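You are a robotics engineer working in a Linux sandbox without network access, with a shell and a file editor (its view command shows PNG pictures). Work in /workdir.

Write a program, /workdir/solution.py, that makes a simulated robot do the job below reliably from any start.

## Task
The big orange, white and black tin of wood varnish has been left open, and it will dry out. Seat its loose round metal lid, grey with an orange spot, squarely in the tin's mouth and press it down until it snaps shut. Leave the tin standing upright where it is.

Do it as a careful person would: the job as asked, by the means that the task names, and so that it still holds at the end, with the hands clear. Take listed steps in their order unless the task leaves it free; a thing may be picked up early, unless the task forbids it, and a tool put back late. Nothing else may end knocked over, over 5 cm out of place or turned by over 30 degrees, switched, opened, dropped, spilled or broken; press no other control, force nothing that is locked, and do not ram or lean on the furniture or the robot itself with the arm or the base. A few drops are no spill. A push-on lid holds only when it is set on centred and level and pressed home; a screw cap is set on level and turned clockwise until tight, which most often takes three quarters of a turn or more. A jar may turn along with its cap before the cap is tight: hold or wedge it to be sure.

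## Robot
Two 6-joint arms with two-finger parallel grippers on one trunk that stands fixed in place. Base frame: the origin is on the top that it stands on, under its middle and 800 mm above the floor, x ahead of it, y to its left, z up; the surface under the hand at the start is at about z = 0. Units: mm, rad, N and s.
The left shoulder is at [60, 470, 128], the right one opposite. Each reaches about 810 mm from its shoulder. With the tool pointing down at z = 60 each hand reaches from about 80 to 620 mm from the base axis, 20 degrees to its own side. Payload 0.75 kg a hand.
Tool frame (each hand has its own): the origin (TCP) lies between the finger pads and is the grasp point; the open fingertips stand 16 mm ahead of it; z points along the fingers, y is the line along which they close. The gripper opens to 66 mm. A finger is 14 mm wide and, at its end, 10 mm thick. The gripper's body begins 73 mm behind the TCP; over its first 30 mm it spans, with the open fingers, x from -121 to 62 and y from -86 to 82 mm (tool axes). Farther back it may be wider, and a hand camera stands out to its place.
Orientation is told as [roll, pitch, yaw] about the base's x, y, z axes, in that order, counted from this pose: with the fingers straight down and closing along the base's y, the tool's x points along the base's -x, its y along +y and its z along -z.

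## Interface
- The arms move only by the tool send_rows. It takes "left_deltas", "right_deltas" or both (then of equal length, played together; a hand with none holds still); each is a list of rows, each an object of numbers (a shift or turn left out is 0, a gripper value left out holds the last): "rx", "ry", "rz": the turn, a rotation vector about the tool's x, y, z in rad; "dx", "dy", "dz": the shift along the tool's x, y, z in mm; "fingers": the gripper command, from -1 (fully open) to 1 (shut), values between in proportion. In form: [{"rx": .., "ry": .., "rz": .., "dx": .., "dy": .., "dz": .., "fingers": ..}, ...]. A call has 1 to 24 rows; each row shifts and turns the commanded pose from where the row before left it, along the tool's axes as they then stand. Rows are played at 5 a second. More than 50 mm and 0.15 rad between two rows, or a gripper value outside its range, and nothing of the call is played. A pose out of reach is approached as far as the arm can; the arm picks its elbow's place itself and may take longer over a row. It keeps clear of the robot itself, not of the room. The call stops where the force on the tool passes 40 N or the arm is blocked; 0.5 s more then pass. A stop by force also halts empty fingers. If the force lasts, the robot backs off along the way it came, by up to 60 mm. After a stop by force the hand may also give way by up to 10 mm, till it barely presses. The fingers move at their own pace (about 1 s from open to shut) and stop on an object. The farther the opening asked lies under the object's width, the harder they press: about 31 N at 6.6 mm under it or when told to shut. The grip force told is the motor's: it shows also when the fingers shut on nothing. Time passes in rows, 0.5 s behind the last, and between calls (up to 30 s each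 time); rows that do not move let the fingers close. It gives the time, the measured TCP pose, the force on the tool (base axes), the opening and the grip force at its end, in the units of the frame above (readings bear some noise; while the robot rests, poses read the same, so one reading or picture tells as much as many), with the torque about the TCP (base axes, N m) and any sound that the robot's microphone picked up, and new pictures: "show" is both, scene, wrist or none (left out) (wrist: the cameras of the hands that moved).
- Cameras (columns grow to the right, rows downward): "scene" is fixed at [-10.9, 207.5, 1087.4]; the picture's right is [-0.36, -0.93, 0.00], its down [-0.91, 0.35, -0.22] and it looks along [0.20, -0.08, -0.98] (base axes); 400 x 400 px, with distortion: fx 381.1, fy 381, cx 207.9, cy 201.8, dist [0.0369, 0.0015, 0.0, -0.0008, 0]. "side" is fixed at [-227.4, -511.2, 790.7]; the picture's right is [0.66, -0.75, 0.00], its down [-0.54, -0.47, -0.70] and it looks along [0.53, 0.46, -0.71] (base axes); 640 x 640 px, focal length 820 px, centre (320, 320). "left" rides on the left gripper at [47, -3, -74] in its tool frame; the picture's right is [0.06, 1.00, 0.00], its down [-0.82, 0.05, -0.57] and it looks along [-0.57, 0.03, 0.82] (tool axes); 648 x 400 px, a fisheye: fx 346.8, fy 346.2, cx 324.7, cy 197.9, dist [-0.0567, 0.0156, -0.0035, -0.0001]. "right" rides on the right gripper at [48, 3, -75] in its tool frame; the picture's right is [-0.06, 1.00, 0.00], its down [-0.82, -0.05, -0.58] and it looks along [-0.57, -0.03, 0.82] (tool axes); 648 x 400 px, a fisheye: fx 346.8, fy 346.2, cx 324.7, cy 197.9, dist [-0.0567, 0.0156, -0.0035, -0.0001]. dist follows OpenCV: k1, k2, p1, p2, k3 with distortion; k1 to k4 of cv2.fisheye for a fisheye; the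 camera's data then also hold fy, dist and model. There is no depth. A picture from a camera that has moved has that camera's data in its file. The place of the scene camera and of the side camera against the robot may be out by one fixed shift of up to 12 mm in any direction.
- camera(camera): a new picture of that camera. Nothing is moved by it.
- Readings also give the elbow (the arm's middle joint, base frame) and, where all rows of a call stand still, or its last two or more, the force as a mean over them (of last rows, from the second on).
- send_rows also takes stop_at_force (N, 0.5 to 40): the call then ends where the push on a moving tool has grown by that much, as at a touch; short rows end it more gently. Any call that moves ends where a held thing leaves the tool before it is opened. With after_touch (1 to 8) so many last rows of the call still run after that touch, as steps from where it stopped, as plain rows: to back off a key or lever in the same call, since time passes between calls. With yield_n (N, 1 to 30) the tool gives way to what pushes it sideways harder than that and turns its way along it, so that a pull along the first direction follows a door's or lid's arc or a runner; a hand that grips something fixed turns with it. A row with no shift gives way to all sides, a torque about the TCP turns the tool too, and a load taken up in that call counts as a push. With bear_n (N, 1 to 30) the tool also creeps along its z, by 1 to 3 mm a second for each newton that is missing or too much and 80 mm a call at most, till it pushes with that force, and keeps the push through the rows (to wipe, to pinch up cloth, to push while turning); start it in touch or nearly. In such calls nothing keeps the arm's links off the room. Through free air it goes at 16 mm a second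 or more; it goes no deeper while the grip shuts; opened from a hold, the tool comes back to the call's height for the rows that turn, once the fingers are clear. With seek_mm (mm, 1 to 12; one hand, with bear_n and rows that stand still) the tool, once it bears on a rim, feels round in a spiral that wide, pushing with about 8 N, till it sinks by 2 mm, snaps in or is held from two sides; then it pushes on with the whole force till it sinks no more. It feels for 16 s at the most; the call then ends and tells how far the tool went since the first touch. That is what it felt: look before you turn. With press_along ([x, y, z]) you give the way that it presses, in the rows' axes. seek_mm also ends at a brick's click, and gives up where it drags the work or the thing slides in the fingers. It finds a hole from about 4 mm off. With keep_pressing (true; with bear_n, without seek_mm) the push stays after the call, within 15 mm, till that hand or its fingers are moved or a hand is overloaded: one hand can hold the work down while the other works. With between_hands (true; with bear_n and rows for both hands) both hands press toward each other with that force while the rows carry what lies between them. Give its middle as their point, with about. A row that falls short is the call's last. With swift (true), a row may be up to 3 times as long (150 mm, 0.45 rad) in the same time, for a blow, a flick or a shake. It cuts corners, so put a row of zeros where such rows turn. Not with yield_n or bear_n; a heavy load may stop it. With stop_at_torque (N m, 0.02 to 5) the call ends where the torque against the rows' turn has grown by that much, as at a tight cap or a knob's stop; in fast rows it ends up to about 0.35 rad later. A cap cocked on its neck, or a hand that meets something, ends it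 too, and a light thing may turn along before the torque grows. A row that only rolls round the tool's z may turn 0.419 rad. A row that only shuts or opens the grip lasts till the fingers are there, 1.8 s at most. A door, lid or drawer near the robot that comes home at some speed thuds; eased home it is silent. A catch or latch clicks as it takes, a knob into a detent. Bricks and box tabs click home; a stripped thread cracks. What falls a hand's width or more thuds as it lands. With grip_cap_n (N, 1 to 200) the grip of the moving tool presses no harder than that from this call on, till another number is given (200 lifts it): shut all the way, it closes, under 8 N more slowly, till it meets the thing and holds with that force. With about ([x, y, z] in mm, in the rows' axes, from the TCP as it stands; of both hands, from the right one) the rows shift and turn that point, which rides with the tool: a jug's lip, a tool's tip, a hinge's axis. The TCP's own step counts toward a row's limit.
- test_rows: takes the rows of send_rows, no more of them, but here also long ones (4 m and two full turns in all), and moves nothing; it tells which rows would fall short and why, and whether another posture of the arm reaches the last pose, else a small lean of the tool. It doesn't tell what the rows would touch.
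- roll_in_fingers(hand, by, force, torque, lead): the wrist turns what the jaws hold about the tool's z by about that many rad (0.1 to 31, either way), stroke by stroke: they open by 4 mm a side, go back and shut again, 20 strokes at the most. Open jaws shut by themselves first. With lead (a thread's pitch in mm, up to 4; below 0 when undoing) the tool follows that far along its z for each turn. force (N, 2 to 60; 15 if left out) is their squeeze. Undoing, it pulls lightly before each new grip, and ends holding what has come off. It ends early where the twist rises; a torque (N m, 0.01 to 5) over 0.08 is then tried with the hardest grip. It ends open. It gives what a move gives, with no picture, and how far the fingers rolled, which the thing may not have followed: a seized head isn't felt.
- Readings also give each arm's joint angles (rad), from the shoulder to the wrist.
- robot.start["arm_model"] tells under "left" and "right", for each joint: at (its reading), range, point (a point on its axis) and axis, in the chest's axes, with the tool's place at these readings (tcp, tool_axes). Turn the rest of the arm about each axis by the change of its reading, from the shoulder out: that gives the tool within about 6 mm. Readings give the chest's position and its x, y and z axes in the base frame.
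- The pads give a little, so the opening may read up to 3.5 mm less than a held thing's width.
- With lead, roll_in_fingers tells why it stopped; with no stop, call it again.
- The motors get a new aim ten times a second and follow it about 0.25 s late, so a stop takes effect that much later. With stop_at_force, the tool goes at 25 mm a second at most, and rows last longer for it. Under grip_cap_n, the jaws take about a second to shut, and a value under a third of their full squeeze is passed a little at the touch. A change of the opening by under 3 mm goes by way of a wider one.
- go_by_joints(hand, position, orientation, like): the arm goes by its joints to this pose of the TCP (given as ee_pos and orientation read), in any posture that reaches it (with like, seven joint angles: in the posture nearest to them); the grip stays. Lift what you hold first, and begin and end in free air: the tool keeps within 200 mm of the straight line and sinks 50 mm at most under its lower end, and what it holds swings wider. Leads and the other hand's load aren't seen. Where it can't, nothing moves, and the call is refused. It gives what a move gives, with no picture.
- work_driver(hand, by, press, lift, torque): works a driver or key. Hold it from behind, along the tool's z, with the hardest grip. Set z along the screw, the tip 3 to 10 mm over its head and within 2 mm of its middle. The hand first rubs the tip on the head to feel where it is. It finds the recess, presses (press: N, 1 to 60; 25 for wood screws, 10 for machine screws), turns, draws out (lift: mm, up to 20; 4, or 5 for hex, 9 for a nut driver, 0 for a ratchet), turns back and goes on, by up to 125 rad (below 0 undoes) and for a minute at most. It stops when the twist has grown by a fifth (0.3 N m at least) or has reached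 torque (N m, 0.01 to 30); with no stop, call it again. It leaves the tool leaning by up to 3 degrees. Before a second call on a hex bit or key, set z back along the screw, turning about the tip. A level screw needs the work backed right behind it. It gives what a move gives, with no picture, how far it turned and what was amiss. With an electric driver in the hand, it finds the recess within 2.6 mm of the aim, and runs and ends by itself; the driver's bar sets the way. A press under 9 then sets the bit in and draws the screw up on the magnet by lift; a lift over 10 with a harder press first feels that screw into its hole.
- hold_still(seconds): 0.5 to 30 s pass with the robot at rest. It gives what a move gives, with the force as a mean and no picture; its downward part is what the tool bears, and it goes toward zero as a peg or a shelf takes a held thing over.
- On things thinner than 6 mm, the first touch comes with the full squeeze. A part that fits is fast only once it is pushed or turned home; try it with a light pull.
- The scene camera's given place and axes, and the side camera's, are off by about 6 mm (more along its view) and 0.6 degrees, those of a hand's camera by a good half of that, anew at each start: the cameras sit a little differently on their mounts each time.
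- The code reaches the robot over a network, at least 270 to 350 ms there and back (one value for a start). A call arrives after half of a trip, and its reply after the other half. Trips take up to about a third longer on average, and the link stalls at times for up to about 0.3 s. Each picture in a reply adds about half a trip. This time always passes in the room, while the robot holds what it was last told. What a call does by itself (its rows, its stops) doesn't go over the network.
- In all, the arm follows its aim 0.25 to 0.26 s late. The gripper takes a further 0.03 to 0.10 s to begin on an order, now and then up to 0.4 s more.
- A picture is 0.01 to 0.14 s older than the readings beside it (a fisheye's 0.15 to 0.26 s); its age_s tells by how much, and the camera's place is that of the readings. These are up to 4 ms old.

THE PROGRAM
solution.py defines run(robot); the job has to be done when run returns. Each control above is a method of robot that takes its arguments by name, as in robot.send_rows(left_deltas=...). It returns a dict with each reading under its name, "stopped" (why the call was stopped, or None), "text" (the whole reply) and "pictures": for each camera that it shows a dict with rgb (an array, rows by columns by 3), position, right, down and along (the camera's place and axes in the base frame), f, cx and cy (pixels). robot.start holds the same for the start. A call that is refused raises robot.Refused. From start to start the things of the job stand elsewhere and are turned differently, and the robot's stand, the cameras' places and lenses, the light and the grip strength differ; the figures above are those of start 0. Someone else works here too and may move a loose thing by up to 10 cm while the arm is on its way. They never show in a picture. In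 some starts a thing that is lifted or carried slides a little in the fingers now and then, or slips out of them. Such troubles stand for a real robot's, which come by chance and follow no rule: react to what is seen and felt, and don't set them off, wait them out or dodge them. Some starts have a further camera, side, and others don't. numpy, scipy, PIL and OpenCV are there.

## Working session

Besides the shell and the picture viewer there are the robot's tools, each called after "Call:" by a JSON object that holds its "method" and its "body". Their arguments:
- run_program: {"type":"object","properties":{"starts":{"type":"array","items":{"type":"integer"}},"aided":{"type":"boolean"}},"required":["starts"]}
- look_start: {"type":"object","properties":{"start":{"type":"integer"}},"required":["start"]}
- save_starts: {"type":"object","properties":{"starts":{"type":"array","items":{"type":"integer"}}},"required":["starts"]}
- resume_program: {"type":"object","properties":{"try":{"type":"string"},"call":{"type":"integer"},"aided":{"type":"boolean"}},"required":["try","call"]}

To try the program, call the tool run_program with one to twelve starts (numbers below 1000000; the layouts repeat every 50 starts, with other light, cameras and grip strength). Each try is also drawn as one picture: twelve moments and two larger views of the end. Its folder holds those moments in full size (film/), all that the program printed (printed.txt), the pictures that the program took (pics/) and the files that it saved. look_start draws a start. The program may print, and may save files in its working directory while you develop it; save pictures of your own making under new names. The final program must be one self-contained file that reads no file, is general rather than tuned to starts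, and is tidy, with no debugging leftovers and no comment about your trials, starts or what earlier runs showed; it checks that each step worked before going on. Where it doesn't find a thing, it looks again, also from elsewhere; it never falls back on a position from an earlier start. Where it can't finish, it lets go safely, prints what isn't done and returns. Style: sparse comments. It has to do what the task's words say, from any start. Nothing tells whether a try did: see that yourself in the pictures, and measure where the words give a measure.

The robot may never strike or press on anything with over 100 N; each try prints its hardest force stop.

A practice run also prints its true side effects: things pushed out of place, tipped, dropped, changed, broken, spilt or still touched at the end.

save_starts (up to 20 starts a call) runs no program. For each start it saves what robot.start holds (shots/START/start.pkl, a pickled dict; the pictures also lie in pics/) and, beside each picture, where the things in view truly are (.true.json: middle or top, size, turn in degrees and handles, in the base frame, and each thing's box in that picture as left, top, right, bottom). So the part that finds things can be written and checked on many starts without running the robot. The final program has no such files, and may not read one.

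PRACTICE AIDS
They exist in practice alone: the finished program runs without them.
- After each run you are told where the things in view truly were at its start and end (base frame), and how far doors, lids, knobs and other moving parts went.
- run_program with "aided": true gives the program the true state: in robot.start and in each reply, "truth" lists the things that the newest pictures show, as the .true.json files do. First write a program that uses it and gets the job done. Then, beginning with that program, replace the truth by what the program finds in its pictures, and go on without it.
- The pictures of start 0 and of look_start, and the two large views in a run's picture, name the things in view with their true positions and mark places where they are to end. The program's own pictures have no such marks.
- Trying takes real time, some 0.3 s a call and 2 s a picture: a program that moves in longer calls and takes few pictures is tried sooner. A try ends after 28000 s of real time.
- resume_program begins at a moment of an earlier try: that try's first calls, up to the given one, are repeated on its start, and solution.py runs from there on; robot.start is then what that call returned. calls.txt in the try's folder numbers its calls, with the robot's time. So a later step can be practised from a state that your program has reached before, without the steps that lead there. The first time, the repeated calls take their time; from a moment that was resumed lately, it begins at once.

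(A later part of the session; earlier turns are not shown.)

View /workdir/dev/side0.png

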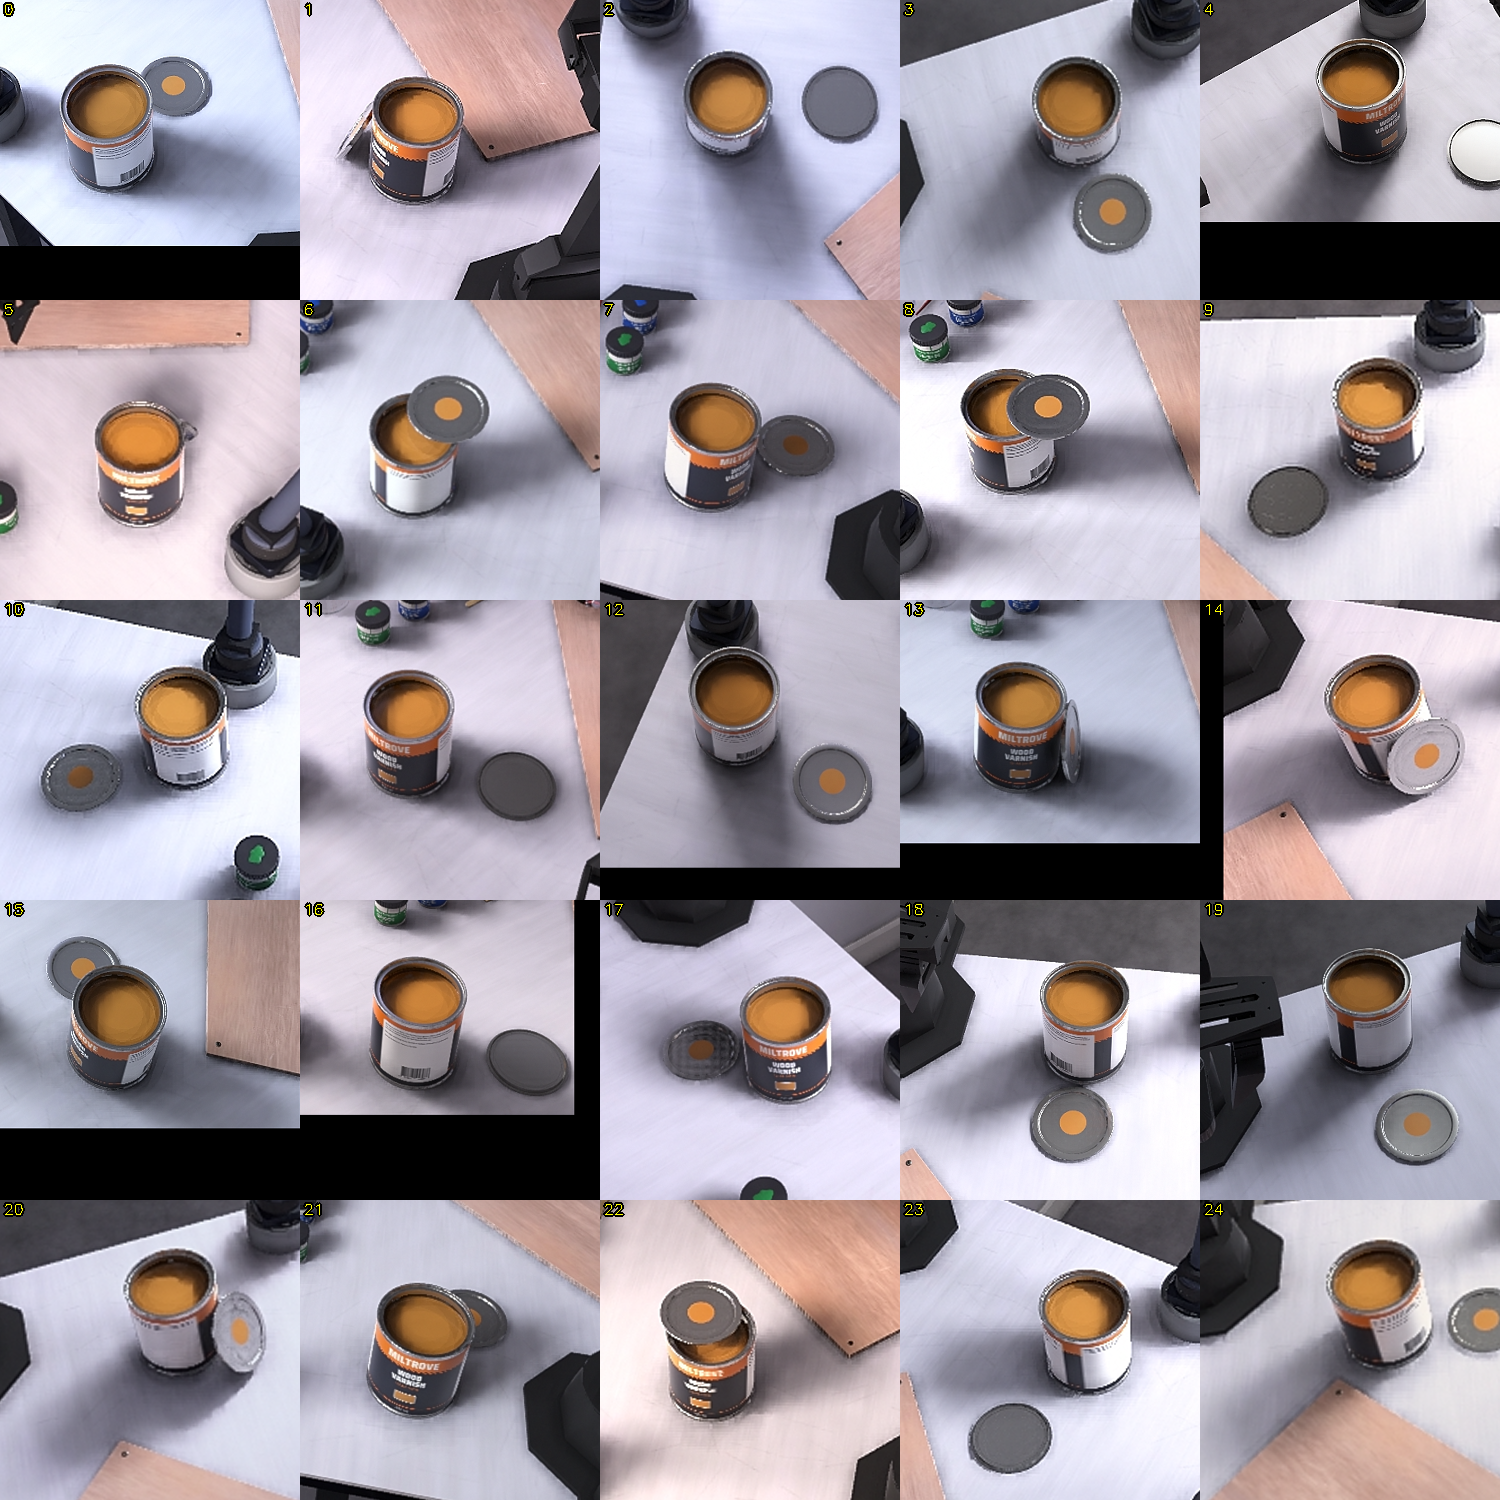

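View /workdir/dev/side1.png

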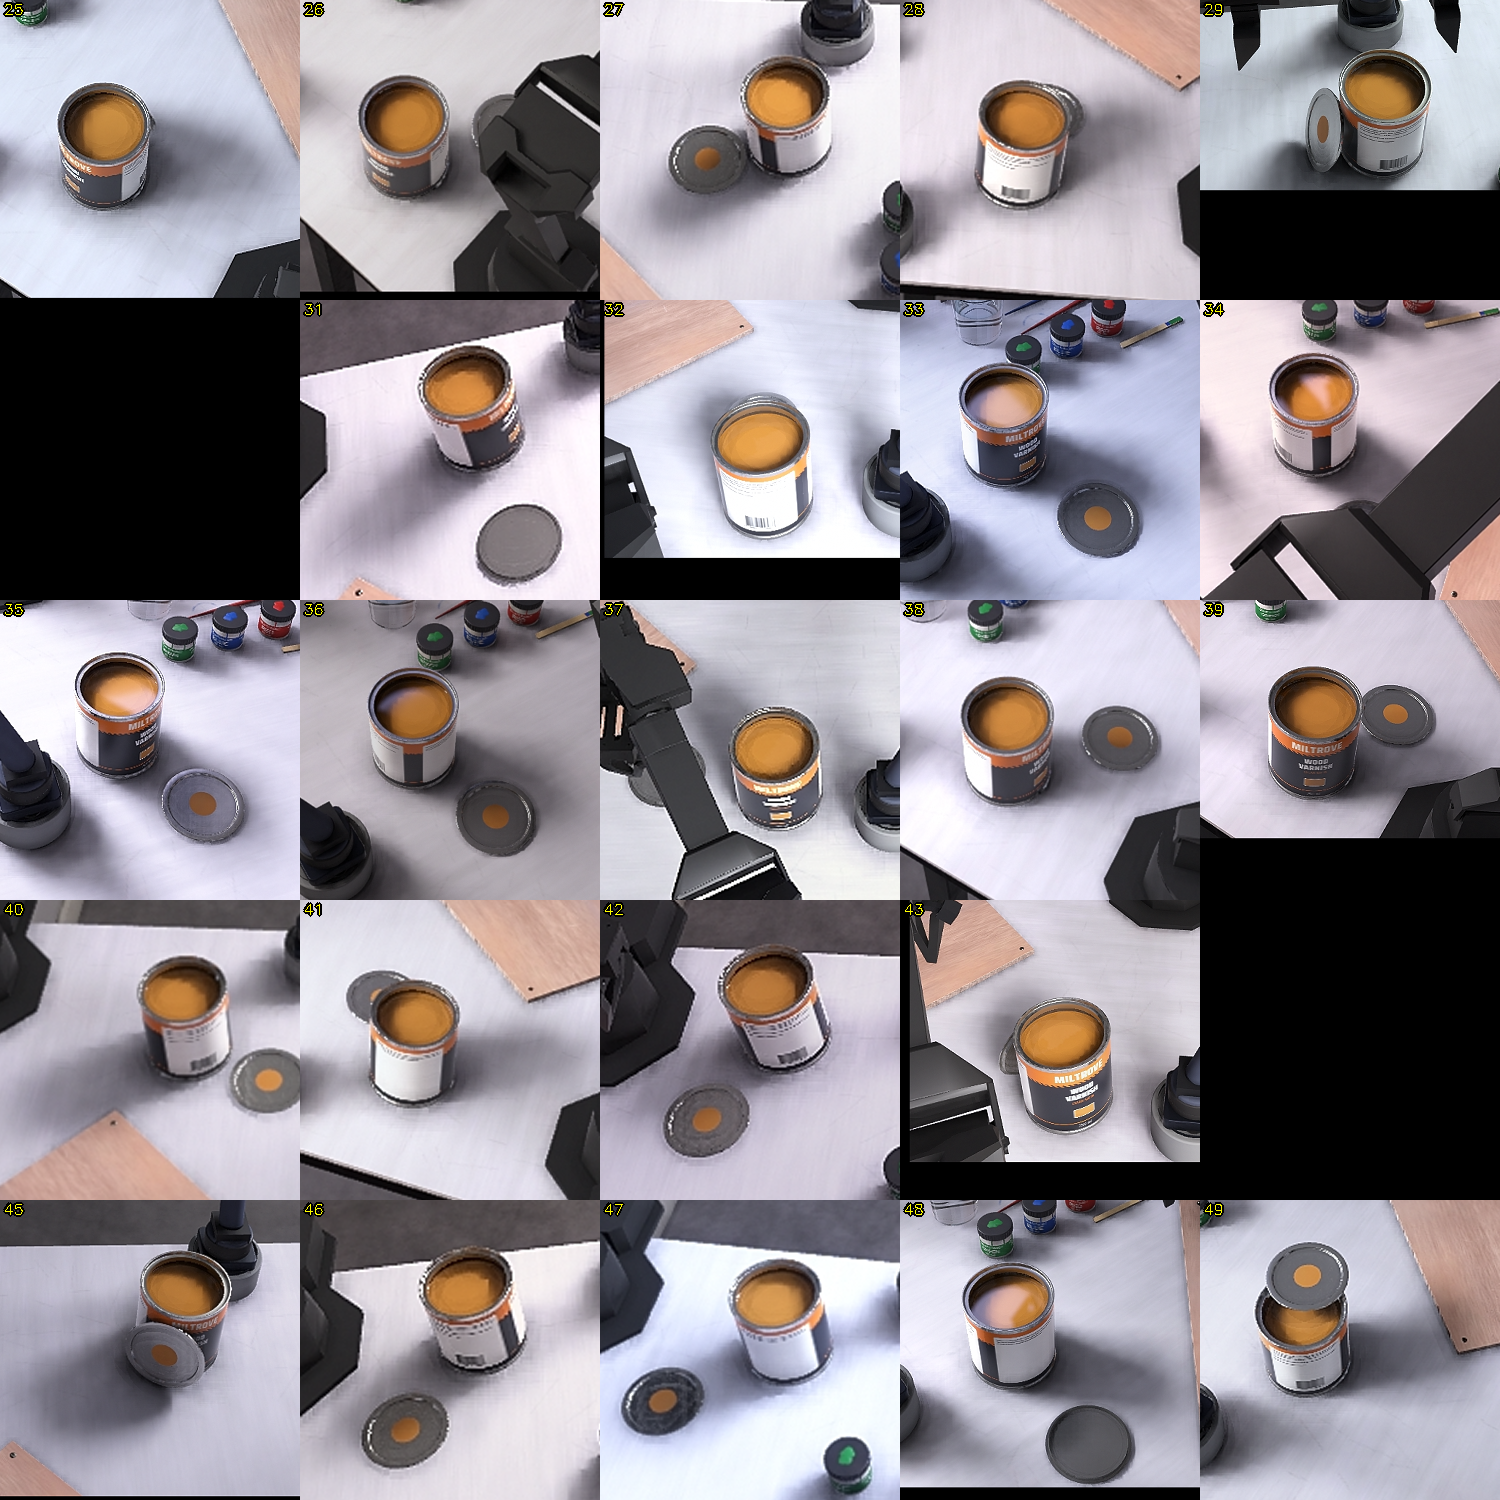

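View /workdir/dev/scene0.png

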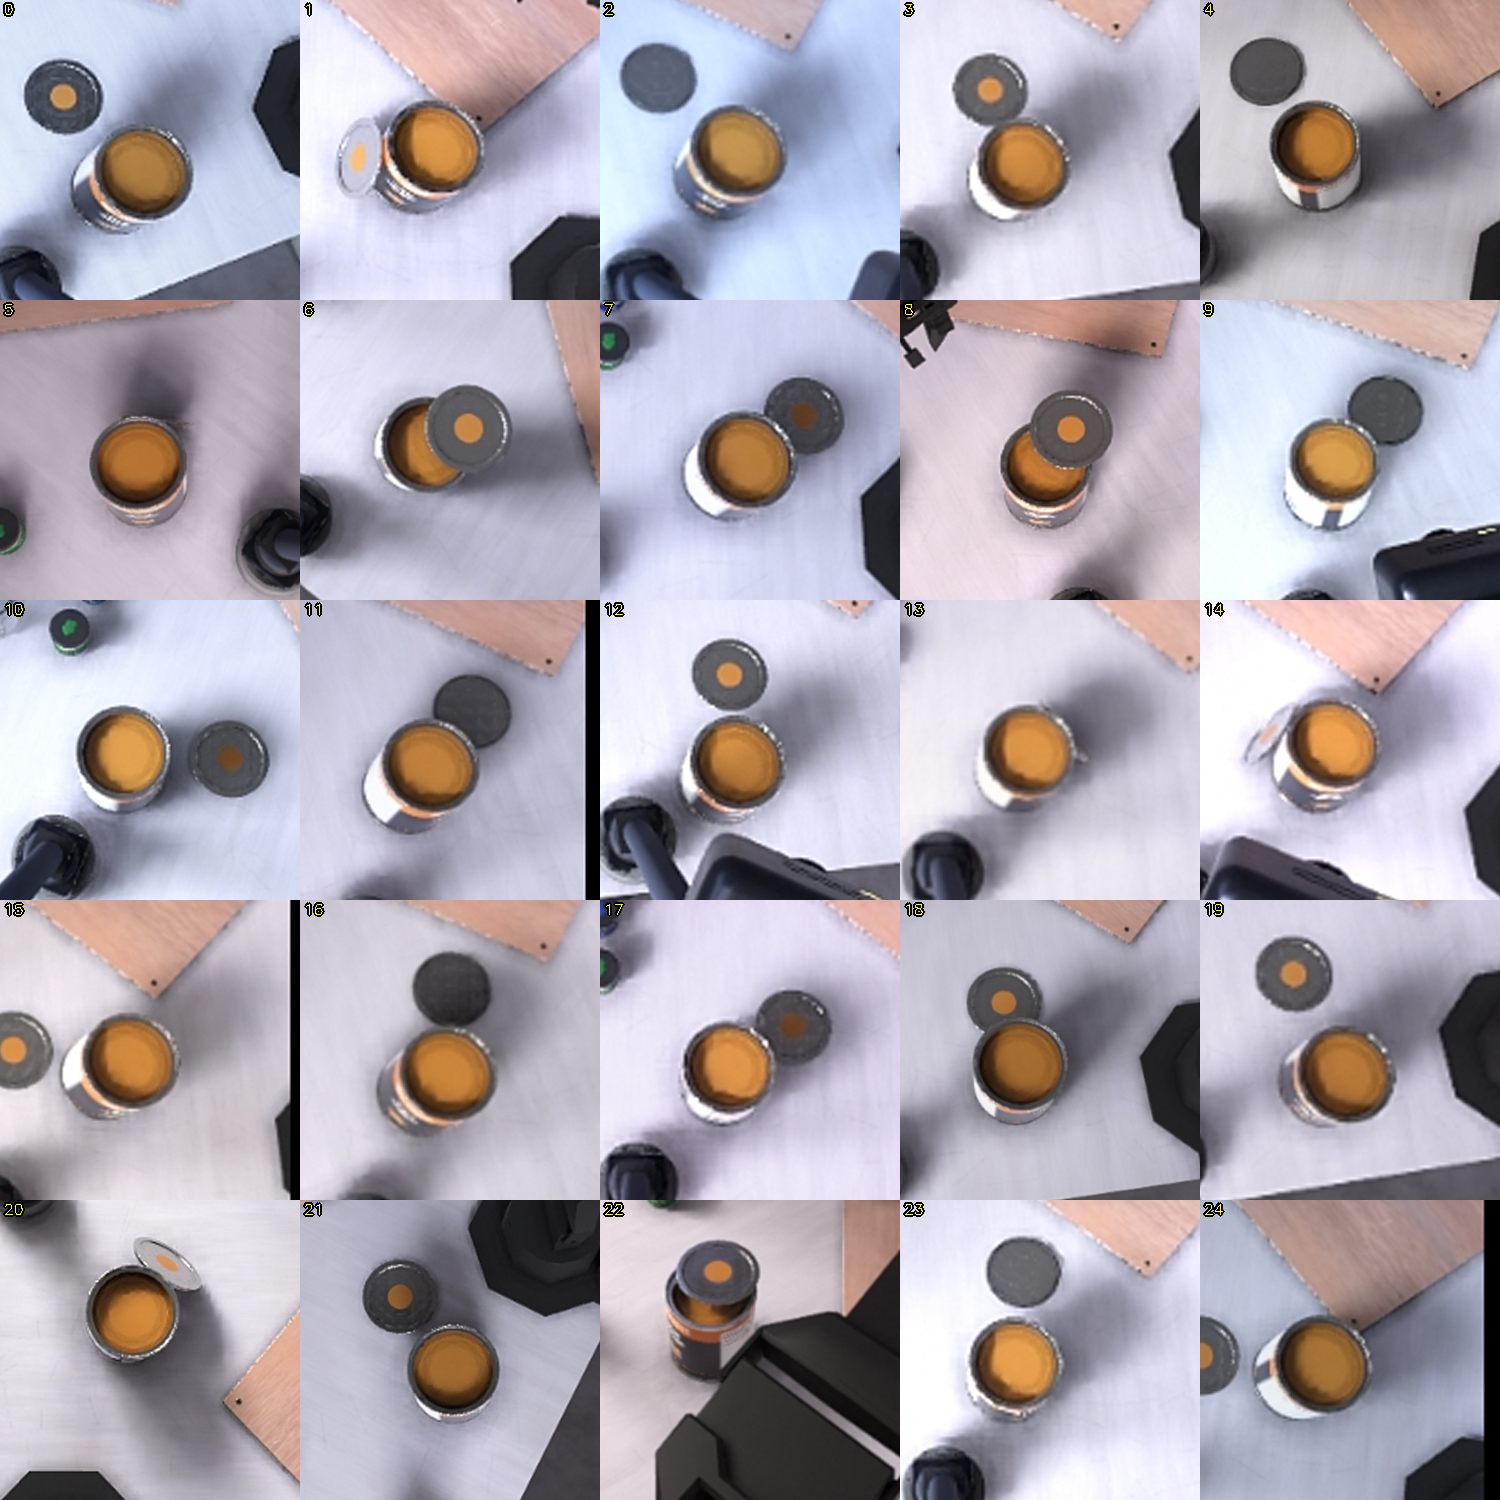

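```bash
cd /workdir; cat > dev/base.py <<'E'
import numpy as np, cv2, pickle
from scipy.spatial.transform import Rotation as Rot
np.set_printoptions(precision=2, suppress=True, linewidth=200)
R0 = np.diag([-1., 1., -1.])
def rpy(o): return Rot.from_euler('xyz', o).as_matrix() @ R0
def to_rpy(R): return Rot.from_matrix(R @ R0).as_euler('xyz')
def rv(v): return Rot.from_rotvec(v).as_matrix()
def logR(R): return Rot.from_matrix(R).as_rotvec()
def unit(v): v=np.array(v,float); return v/np.linalg.norm(v)
def frame(z, x):
    z=unit(z); x=np.array(x,float); x=unit(x-z*(x@z)); return np.column_stack([x,np.cross(z,x),z])
class Bot:
    def __init__(s, robot):
        s.r=robot; s.last=dict(robot.start); s.cmd={h:s.pose(h) for h in ('left','right')}; s.log=[]
    def pose(s,h): return np.array(s.last[h+'_ee_pos'],float), rpy(s.last[h+'_orientation'])
    def take(s,rep,tag=''):
        s.last.update(rep); s.log.append((tag,rep)); return rep
    def rows(s,h,p,R,step=40,turn=0.13,n=None,f=None):
        p0,Ra=s.cmd[h]; p=np.array(p,float); w=logR(Ra.T@R)
        n=n or max(1,int(np.ceil(max(np.linalg.norm(p-p0)/step,np.linalg.norm(w)/turn))))
        out=[];Rk=Ra
        for k in range(n):
            d=Rk.T@(p-p0)/n
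            out.append(dict(dx=d[0],dy=d[1],dz=d[2],rx=w[0]/n,ry=w[1]/n,rz=w[2]/n))
            if f is not None: out[-1]['fingers']=f
            Rk=Rk@rv(w/n)
        s.cmd[h]=(p,R)
        return [{k:float(v) for k,v in o.items()} for o in out]
    def move(s,h,p,R=None,step=40,turn=0.13,n=None,f=None,still=0,tag='',**kw):
        if R is None: R=s.cmd[h][1]
        rows=s.rows(h,p,R,step,turn,n,f)+[{'dx':0.}]*still
        while rows:
            k=dict(kw)
            if len(rows)>24: k.pop('show',None)
            rep=s.take(s.r.send_rows(**{h+'_deltas':rows[:24]},**k),tag); rows=rows[24:]
            if rep['stopped']: break
        s.say(h,tag,rep)
        return rep
    def say(s,h,tag,rep):
        p,R=s.pose(h)
        print(f"[{rep['time_s']:.1f}] {tag} {h} p={p} err={p-s.cmd[h][0]} rerr={np.degrees(logR(R@s.cmd[h][1].T))} F={np.array(s.last[h+'_ft_force'])} open={s.last[h+'_opening']} gf={s.last[h+'_finger_force']} stop={rep['stopped']} {rep.get('sound','')}")
    def thing(s,name):
        for tag,rep in s.log[::-1]+[('',s.r.start)]:
            for t in (rep.get('truth') or []):
                if t['name']==name: return t
    def dump(s): pickle.dump(s.log,open('log.pkl','wb'))
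E
cat > dev/e1.py <<'E'
def run(robot):
    import os
    print(os.getcwd(), os.listdir('.'))
    b=Bot(robot)
    print(type(robot.start.get('truth')), robot.start.get('truth'))
    h='right'
    rep=b.move(h,[260,-120,220],rpy([0,0,0]),show='both',tag='look')
    print(rep['text']); print(rep.keys())
    for k in range(3):
        rep=b.move(h,[260,-120,220],rpy([0,0,0]),tag='still')
    rep=b.move(h,[260,-100,120],rpy([0,0,0]),show='wrist',tag='look2')
    print(rep.get('truth'))
    b.dump()
E
cat > dev/mk.sh <<'E'
#!/bin/bash
cd /workdir/dev; cat "$@" > /workdir/solution.py
E
chmod +x dev/mk.sh; dev/mk.sh base.py e1.py
```

```text
(no output)
```

Call:
{"method": "run_program", "body": {"starts": [0], "aided": true}}

```text
start 0: the program ran to its end; ended at 7 s after 5 calls; force stops 0; side effects: none; picture: runs/004_start0/film.png
truly, at the start (base frame, mm): wood varnish tin middle [68.0, -165.0, 59.0], turned -134.0 degrees; plywood offcut middle [410.0, 495.0, 5.0], turned -145.0 degrees; model table middle [310.0, 325.0, 51.0], turned 172.0 degrees; plywood offcut middle [385.0, 550.0, 5.0], turned 160.0 degrees; paint mixing cup middle [260.0, 435.0, 23.0], turned 180.0 degrees; beeswax block middle [275.0, 540.0, 11.0], turned -85.0 degrees; battery charger middle [520.0, 550.0, 14.0], turned -90.0 degrees; model stool middle [480.0, 290.0, 38.0], turned -168.0 degrees; sanding block middle [425.0, 660.0, 15.0], turned -176.0 degrees; sponge middle [275.0, 655.0, 16.0]; battery charger cord middle [574.0, 642.0, 11.0]; battery charger plug middle [628.0, 665.0, 78.0], turned -90.0 degrees; charging lead middle [603.0, 310.0, 2.0]; blue art brush middle [430.0, 205.0, 5.0], turned -3.0 degrees; rinsing glass middle [265.0,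 205.0, 46.0], turned 180.0 degrees; red art brush middle [425.0, 165.0, 5.0], turned 3.0 degrees
truly, at the end (base frame, mm): wood varnish tin middle [68.0, -165.0, 59.0], turned -134.0 degrees; lid middle [200.0, -155.0, 2.0], turned 180.0 degrees; plywood offcut middle [410.0, 495.0, 5.0], turned -145.0 degrees; lid of the green paint middle [270.0, 95.0, 45.0], turned 180.0 degrees; model table middle [310.0, 325.0, 51.0], turned 172.0 degrees; plywood offcut middle [385.0, 550.0, 5.0], turned 160.0 degrees; pot of green paint middle [270.0, 95.0, 24.0], turned 180.0 degrees; lid of the blue paint middle [350.0, 95.0, 45.0], turned 180.0 degrees; paint mixing cup middle [260.0, 435.0, 23.0], turned 180.0 degrees; beeswax block middle [275.0, 540.0, 11.0], turned -85.0 degrees; pot of blue paint middle [350.0, 95.0, 24.0], turned 180.0 degrees; battery charger middle [520.0, 550.0, 14.0], turned -90.0 degrees; model stool middle [480.0, 290.0, 38.0], turned -168.0 degrees; sanding block middle [425.0, 660.0, 15.0], turned -176.0 degrees; lid of the red paint middle [430.0, 95.0, 45.0], turned 180.0 degrees; pot of red paint middle [430.0, 95.0, 24.0], turned 180.0 degrees
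 -121.5  218.9] err=[-0.5 -1.5 -1.1] rerr=[-0.63  0.    0.  ] F=[-5.6 -9.8 -4.4] open=66.1 gf=0.1 stop=None 
[7.0] look2 right p=[262.1 -99.  123.9] err=[2.1 1.  3.9] rerr=[-0.   -0.29 -0.11] F=[1.8 1.2 4.9] open=66.1 gf=0.1 stop=None 
[{'name': 'wood varnish tin', 'centre': [68.0, -165.0, 59.0], 'size': [106.0, 106.0, 117.0], 'yaw': -134.0, 'tilt': 0, 'foot_top_z': [0.0, 117.0]}, {'name': 'lid', 'centre': [200.0, -155.0, 2.0], 'size': [105.0, 105.0, 4.0], 'yaw': 180.0, 'tilt': 0, 'foot_top_z': [0.0, 4.0]}, {'name': 'plywood offcut', 'centre': [410.0, 495.0, 5.0], 'size': [50.0, 22.0, 10.0], 'yaw': -145.0, 'tilt': 0, 'foot_top_z': [0.0, 10.0]}, {'name': 'lid of the green paint', 'centre': [270.0, 95.0, 45.0], 'size': [52.0, 51.0, 12.0], 'yaw': 180.0, 'tilt': 0, 'foot_top_z': [39.0, 50.0]}, {'name': 'model table', 'centre': [310.0, 325.0, 51.0], 'size': [118.0, 82.0, 101.0], 'yaw': 172.0, 'tilt': 0, 'foot_top_z': [0.0, 101.0]}, {'name': 'plywood offcut', 'centre': [385.0, 550.0, 5.0], 'size': [36.0, 16.0, 10.0], 'yaw': 160.0, 'tilt': 0, 'foot_top_z': [0.0, 10.0]}, {'name': 'pot of green paint', 'centre': [270.0, 95.0, 24.0], 'size': [48.0, 48.0, 47.0], 'yaw': 180.0, 'tilt': 0, 'foot_top_z': [0.0, 47.0]}, {'name': 'lid of the blue paint', 'centre': [350.0, 95.0, 45.0], 'size': [52.0, 51.0, 12.0], 'yaw': 180.0, 'tilt': 0, 'foot_top_z': [39.0, 50.0]}, {'name': 'paint mixing cup', 'centre': [260.0, 435.0, 23.0], 'size': [61.0, 59.0, 46.0], 'yaw': 180.0, 'tilt': 0, 'foot_top_z': [0.0, 46.0]}, {'name': 'beeswax block', 'centre': [275.0, 540.0, 11.0], 'size': [70.0, 45.0, 22.0], 'yaw': -85.0, 'tilt': 0, 'foot_top_z': [0.0, 22.0]}, {'name': 'pot of blue paint', 'centre': [350.0, 95.0, 24.0], 'size': [48.0, 48.0, 47.0], 'yaw': 180.0, 'tilt': 0, 'foot_top_z': [0.0, 47.0]}, {'name':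 'battery charger', 'centre': [520.0, 550.0, 14.0], 'size': [85.0, 46.0, 28.0], 'yaw': -90.0, 'tilt': 0, 'foot_top_z': [0.0, 28.0]}, {'name': 'model stool', 'centre': [480.0, 290.0, 38.0], 'size': [62.0, 62.0, 75.0], 'yaw': -168.0, 'tilt': 0, 'foot_top_z': [0.0, 75.0]}, {'name': 'sanding block', 'centre': [425.0, 660.0, 15.0], 'size': [110.0, 62.0, 30.0], 'yaw': -176.0, 'tilt': 0, 'foot_top_z': [0.0, 30.0]}, {'name': 'lid of the red paint', 'centre': [430.0, 95.0, 45.0], 'size': [52.0, 51.0, 12.0], 'yaw': 180.0, 'tilt': 0, 'foot_top_z': [39.0, 50.0]}, {'name': 'pot of red paint', 'centre': [430.0, 95.0, 24.0], 'size': [48.0, 48.0, 47.0], 'yaw': 180.0, 'tilt': 0, 'foot_top_z': [0.0, 47.0]}]
```

```bash
cd /workdir; ls -R runs/004_start0; cut -c1-600 runs/004_start0/printed.txt | head -60; cat runs/004_start0/calls.txt | cut -c1-300
```

```text
runs/004_start0:
calls.txt
film
film.png
log.pkl
pics
printed.txt
solution.py

runs/004_start0/film:
00_0s.png
01_0s.png
02_0s.png
03_2s.png
04_2s.png
05_2s.png
06_2s.png
07_2s.png
08_2s.png
09_7s.png
10_7s.png
11_7s.png

runs/004_start0/pics:
000_left.json
000_left.png
000_right.json
000_right.png
000_scene.json
000_scene.png
000_side.json
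000_side.png
001_right.json
001_right.png
001_scene.json
001_scene.png
005_right.json
005_right.png
/workdir/runs/004_start0 ['.link', 'solution.py', 'printed.txt', 'pics']
<class 'list'> [{'name': 'wood varnish tin', 'centre': [68.0, -165.0, 59.0], 'size': [106.0, 106.0, 117.0], 'yaw': -134.0, 'tilt': 0, 'foot_top_z': [0.0, 117.0]}, {'name': 'plywood offcut', 'centre': [410.0, 495.0, 5.0], 'size': [50.0, 22.0, 10.0], 'yaw': -145.0, 'tilt': 0, 'foot_top_z': [0.0, 10.0]}, {'name': 'model table', 'centre': [310.0, 325.0, 51.0], 'size': [118.0, 82.0, 101.0], 'yaw': 172.0, 'tilt': 0, 'foot_top_z': [0.0, 101.0]}, {'name': 'plywood offcut', 'centre': [385.0, 550.0, 5.0], 'size': [36.0, 16.0, 10.0], 'yaw': 160.0, 'tilt': 0, 'foot_top_z': [0.0, 10.0]}, {'name': 'paint mi
[2.2] look right p=[ 259.2 -123.9  219.6] err=[-0.8 -3.9 -0.4] rerr=[-0.69  0.12 -0.11] F=[ -5.7 -12.9  -4.4] open=66.1 gf=0.0 stop=None 
time_s: 2.2
left_ee_pos: [395.5, 469.8, 204.0]
left_orientation: [0.002, 0.011, 0.002]
left_ft_force: [2.2, 0.5, 1.7]
left_torque: [-0.06, 0.08, 0.04]
left_opening: 66.1
left_finger_force: 0.1
left_joint angles: [0.002, -0.068, 0.0, 1.731, -0.002, 1.491, 0.002]
left_elbow: [98.7, 471.3, 432.9]
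right_ee_pos: [259.2, -123.9, 219.6]
right_orientation: [-0.012, 0.002, -0.002]
right_ft_force: [-5.7, -12.9, -4.4]
right_torque: [-0.25, 0.26, 0.05]
right_opening: 66.1
right_finger_force: 0.0
right_joint angles: [1.051, 0.143, 0.0, 1.419, -0.003, 1.592, 1.051]
right_elbow: [113.5, -385.3, 414.0]
right joints allow a turn about the tool's z of: [1.92, -4.014]
chest position: [-0.0, -0.1, 128.1]
chest axes: [[1.0, 0.0, 0.0], [0.0, 1.0, 0.0], [0.0, 0.0, 1.0]]
dict_keys(['stopped', 'text', 'time_s', 'left_ee_pos', 'left_orientation', 'left_ft_force', 'left_torque', 'left_opening', 'left_finger_force', 'left_joint angles', 'left_elbow', 'right_ee_pos', 'right_orientation', 'right_ft_force', 'right_torque', 'right_opening', 'right_finger_force', 'right_joint angles', 'right_elbow', "right joints allow a turn about the tool's z of", 'chest position', 'chest axes', 'truth', 'pictures'])
[3.5] still right p=[ 259.4 -122.   218.6] err=[-0.6 -2.  -1.4] rerr=[-0.69  0.   -0.11] F=[ -5.9 -11.5  -5.1] open=66.1 gf=0.2 stop=None 
[4.5] still right p=[ 259.5 -121.8  218.7] err=[-0.5 -1.8 -1.3] rerr=[-0.63  0.   -0.11] F=[ -5.8 -11.8  -3.1] open=66.1 gf=0.0 stop=None 
[5.6] still right p=[ 259.5 -121.5  218.9] err=[-0.5 -1.5 -1.1] rerr=[-0.63  0.    0.  ] F=[-5.6 -9.8 -4.4] open=66.1 gf=0.1 stop=None 
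[7.0] look2 right p=[262.1 -99.  123.9] err=[2.1 1.  3.9] rerr=[-0.   -0.29 -0.11] F=[1.8 1.2 4.9] open=66.1 gf=0.1 stop=None 
[{'name': 'wood varnish tin', 'centre': [68.0, -165.0, 59.0], 'size': [106.0, 106.0, 117.0], 'yaw': -134.0, 'tilt': 0, 'foot_top_z': [0.0, 117.0]}, {'name': 'lid', 'centre': [200.0, -155.0, 2.0], 'size': [105.0, 105.0, 4.0], 'yaw': 180.0, 'tilt': 0, 'foot_top_z': [0.0, 4.0]}, {'name': 'plywood offcut', 'centre': [410.0, 495.0, 5.0], 'size': [50.0, 22.0, 10.0], 'yaw': -145.0, 'tilt': 0, 'foot_top_z': [0.0, 10.0]}, {'name': 'lid of the green paint', 'centre': [270.0, 95.0, 45.0], 'size': [52.0, 51.0, 12.0], 'yaw': 180.0, 'tilt': 0, 'foot_top_z': [39.0, 50.0]}, {'name': 'model table', 'centre': [
1 2.2 s send_rows
2 3.5 s send_rows
3 4.5 s send_rows
4 5.6 s send_rows
5 7.0 s send_rows
```

View /workdir/runs/004_start0/film.png

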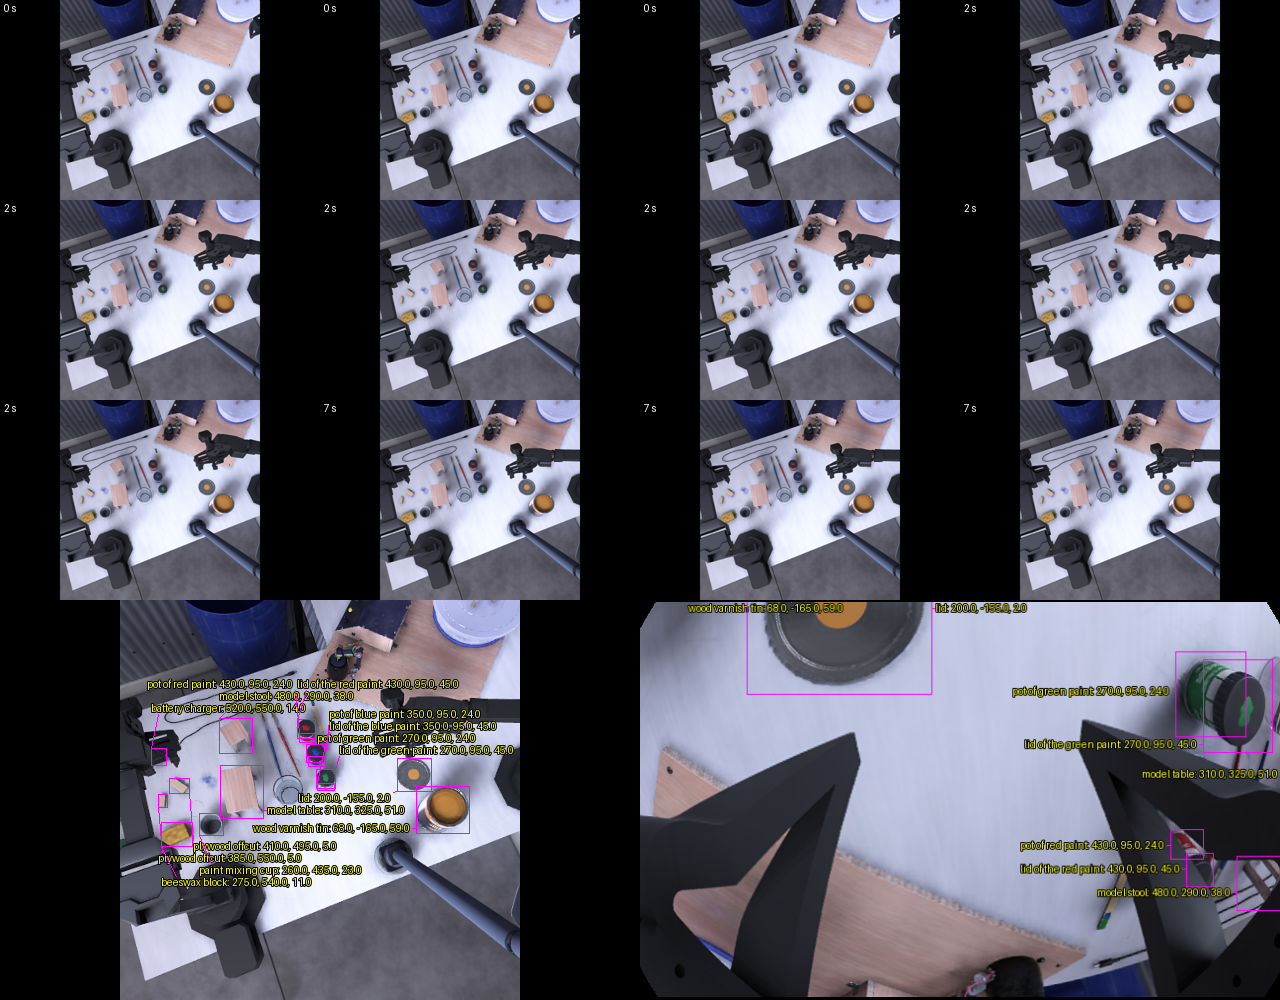

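```bash
cd /workdir; cat > dev/e2.py <<'E'
def run(robot):
    b=Bot(robot); h='right'
    tin=np.array(b.thing('wood varnish tin')['centre'])
    b.move(h,[tin[0]+60,tin[1],260],rpy([0,0,0]),show='wrist',tag='look')
    L=b.thing('lid'); print(L); c=np.array(L['centre'])
    d=c-tin; d[2]=0; d=unit(d)
    if L['tilt'] in (0,180) and c[2]<50:
        yaw=np.arctan2(d[1],d[0])+np.pi/2
        R=rpy([0,0,yaw])
        b.move(h,[*c[:2],200],R)
        b.move(h,np.array([*c[:2],60])+R[:,0]*10,R,show='wrist',still=2)
        b.move(h,np.array([*c[:2],35])+R[:,0]*40,R,show='wrist',still=2)
        b.move(h,np.array([*c[:2],35])+R[:,0]*70,R,show='wrist',still=2)
        b.move(h,np.array([*c[:2],35])-R[:,0]*30,R,show='wrist',still=2)
    elif c[2]>100:
        R=rpy([0,0,np.arctan2(d[1],d[0])+np.pi/2])
        b.move(h,[*c[:2],220],R)
        b.move(h,np.array([*c[:2],150])+R[:,0]*10,R,show='wrist',still=2)
        b.move(h,np.array([*c[:2],150])+R[:,0]*70,R,show='wrist',still=2)
        R=frame([0,1,-0.6],[0,0,-1])
        b.move(h,[c[0],c[1]-120,220],R)
        b.move(h,[c[0],c[1]-100,160],R,show='wrist',still=2)
        b.move(h,[c[0],c[1]-100,130],R,show='wrist',still=2)
        b.move(h,[c[0],c[1]-100,110],R,show='wrist',still=2)
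    else:
        R=rpy([0,0,np.arctan2(d[1],d[0])+np.pi/2])
        b.move(h,[*c[:2],220],R)
        for o in (0,15,-15):
            b.move(h,np.array([*c[:2],150])+R[:,0]*0+d*o,R,show='wrist',still=2)
    b.dump()
E
dev/mk.sh base.py e2.py
```

```text
(no output)
```

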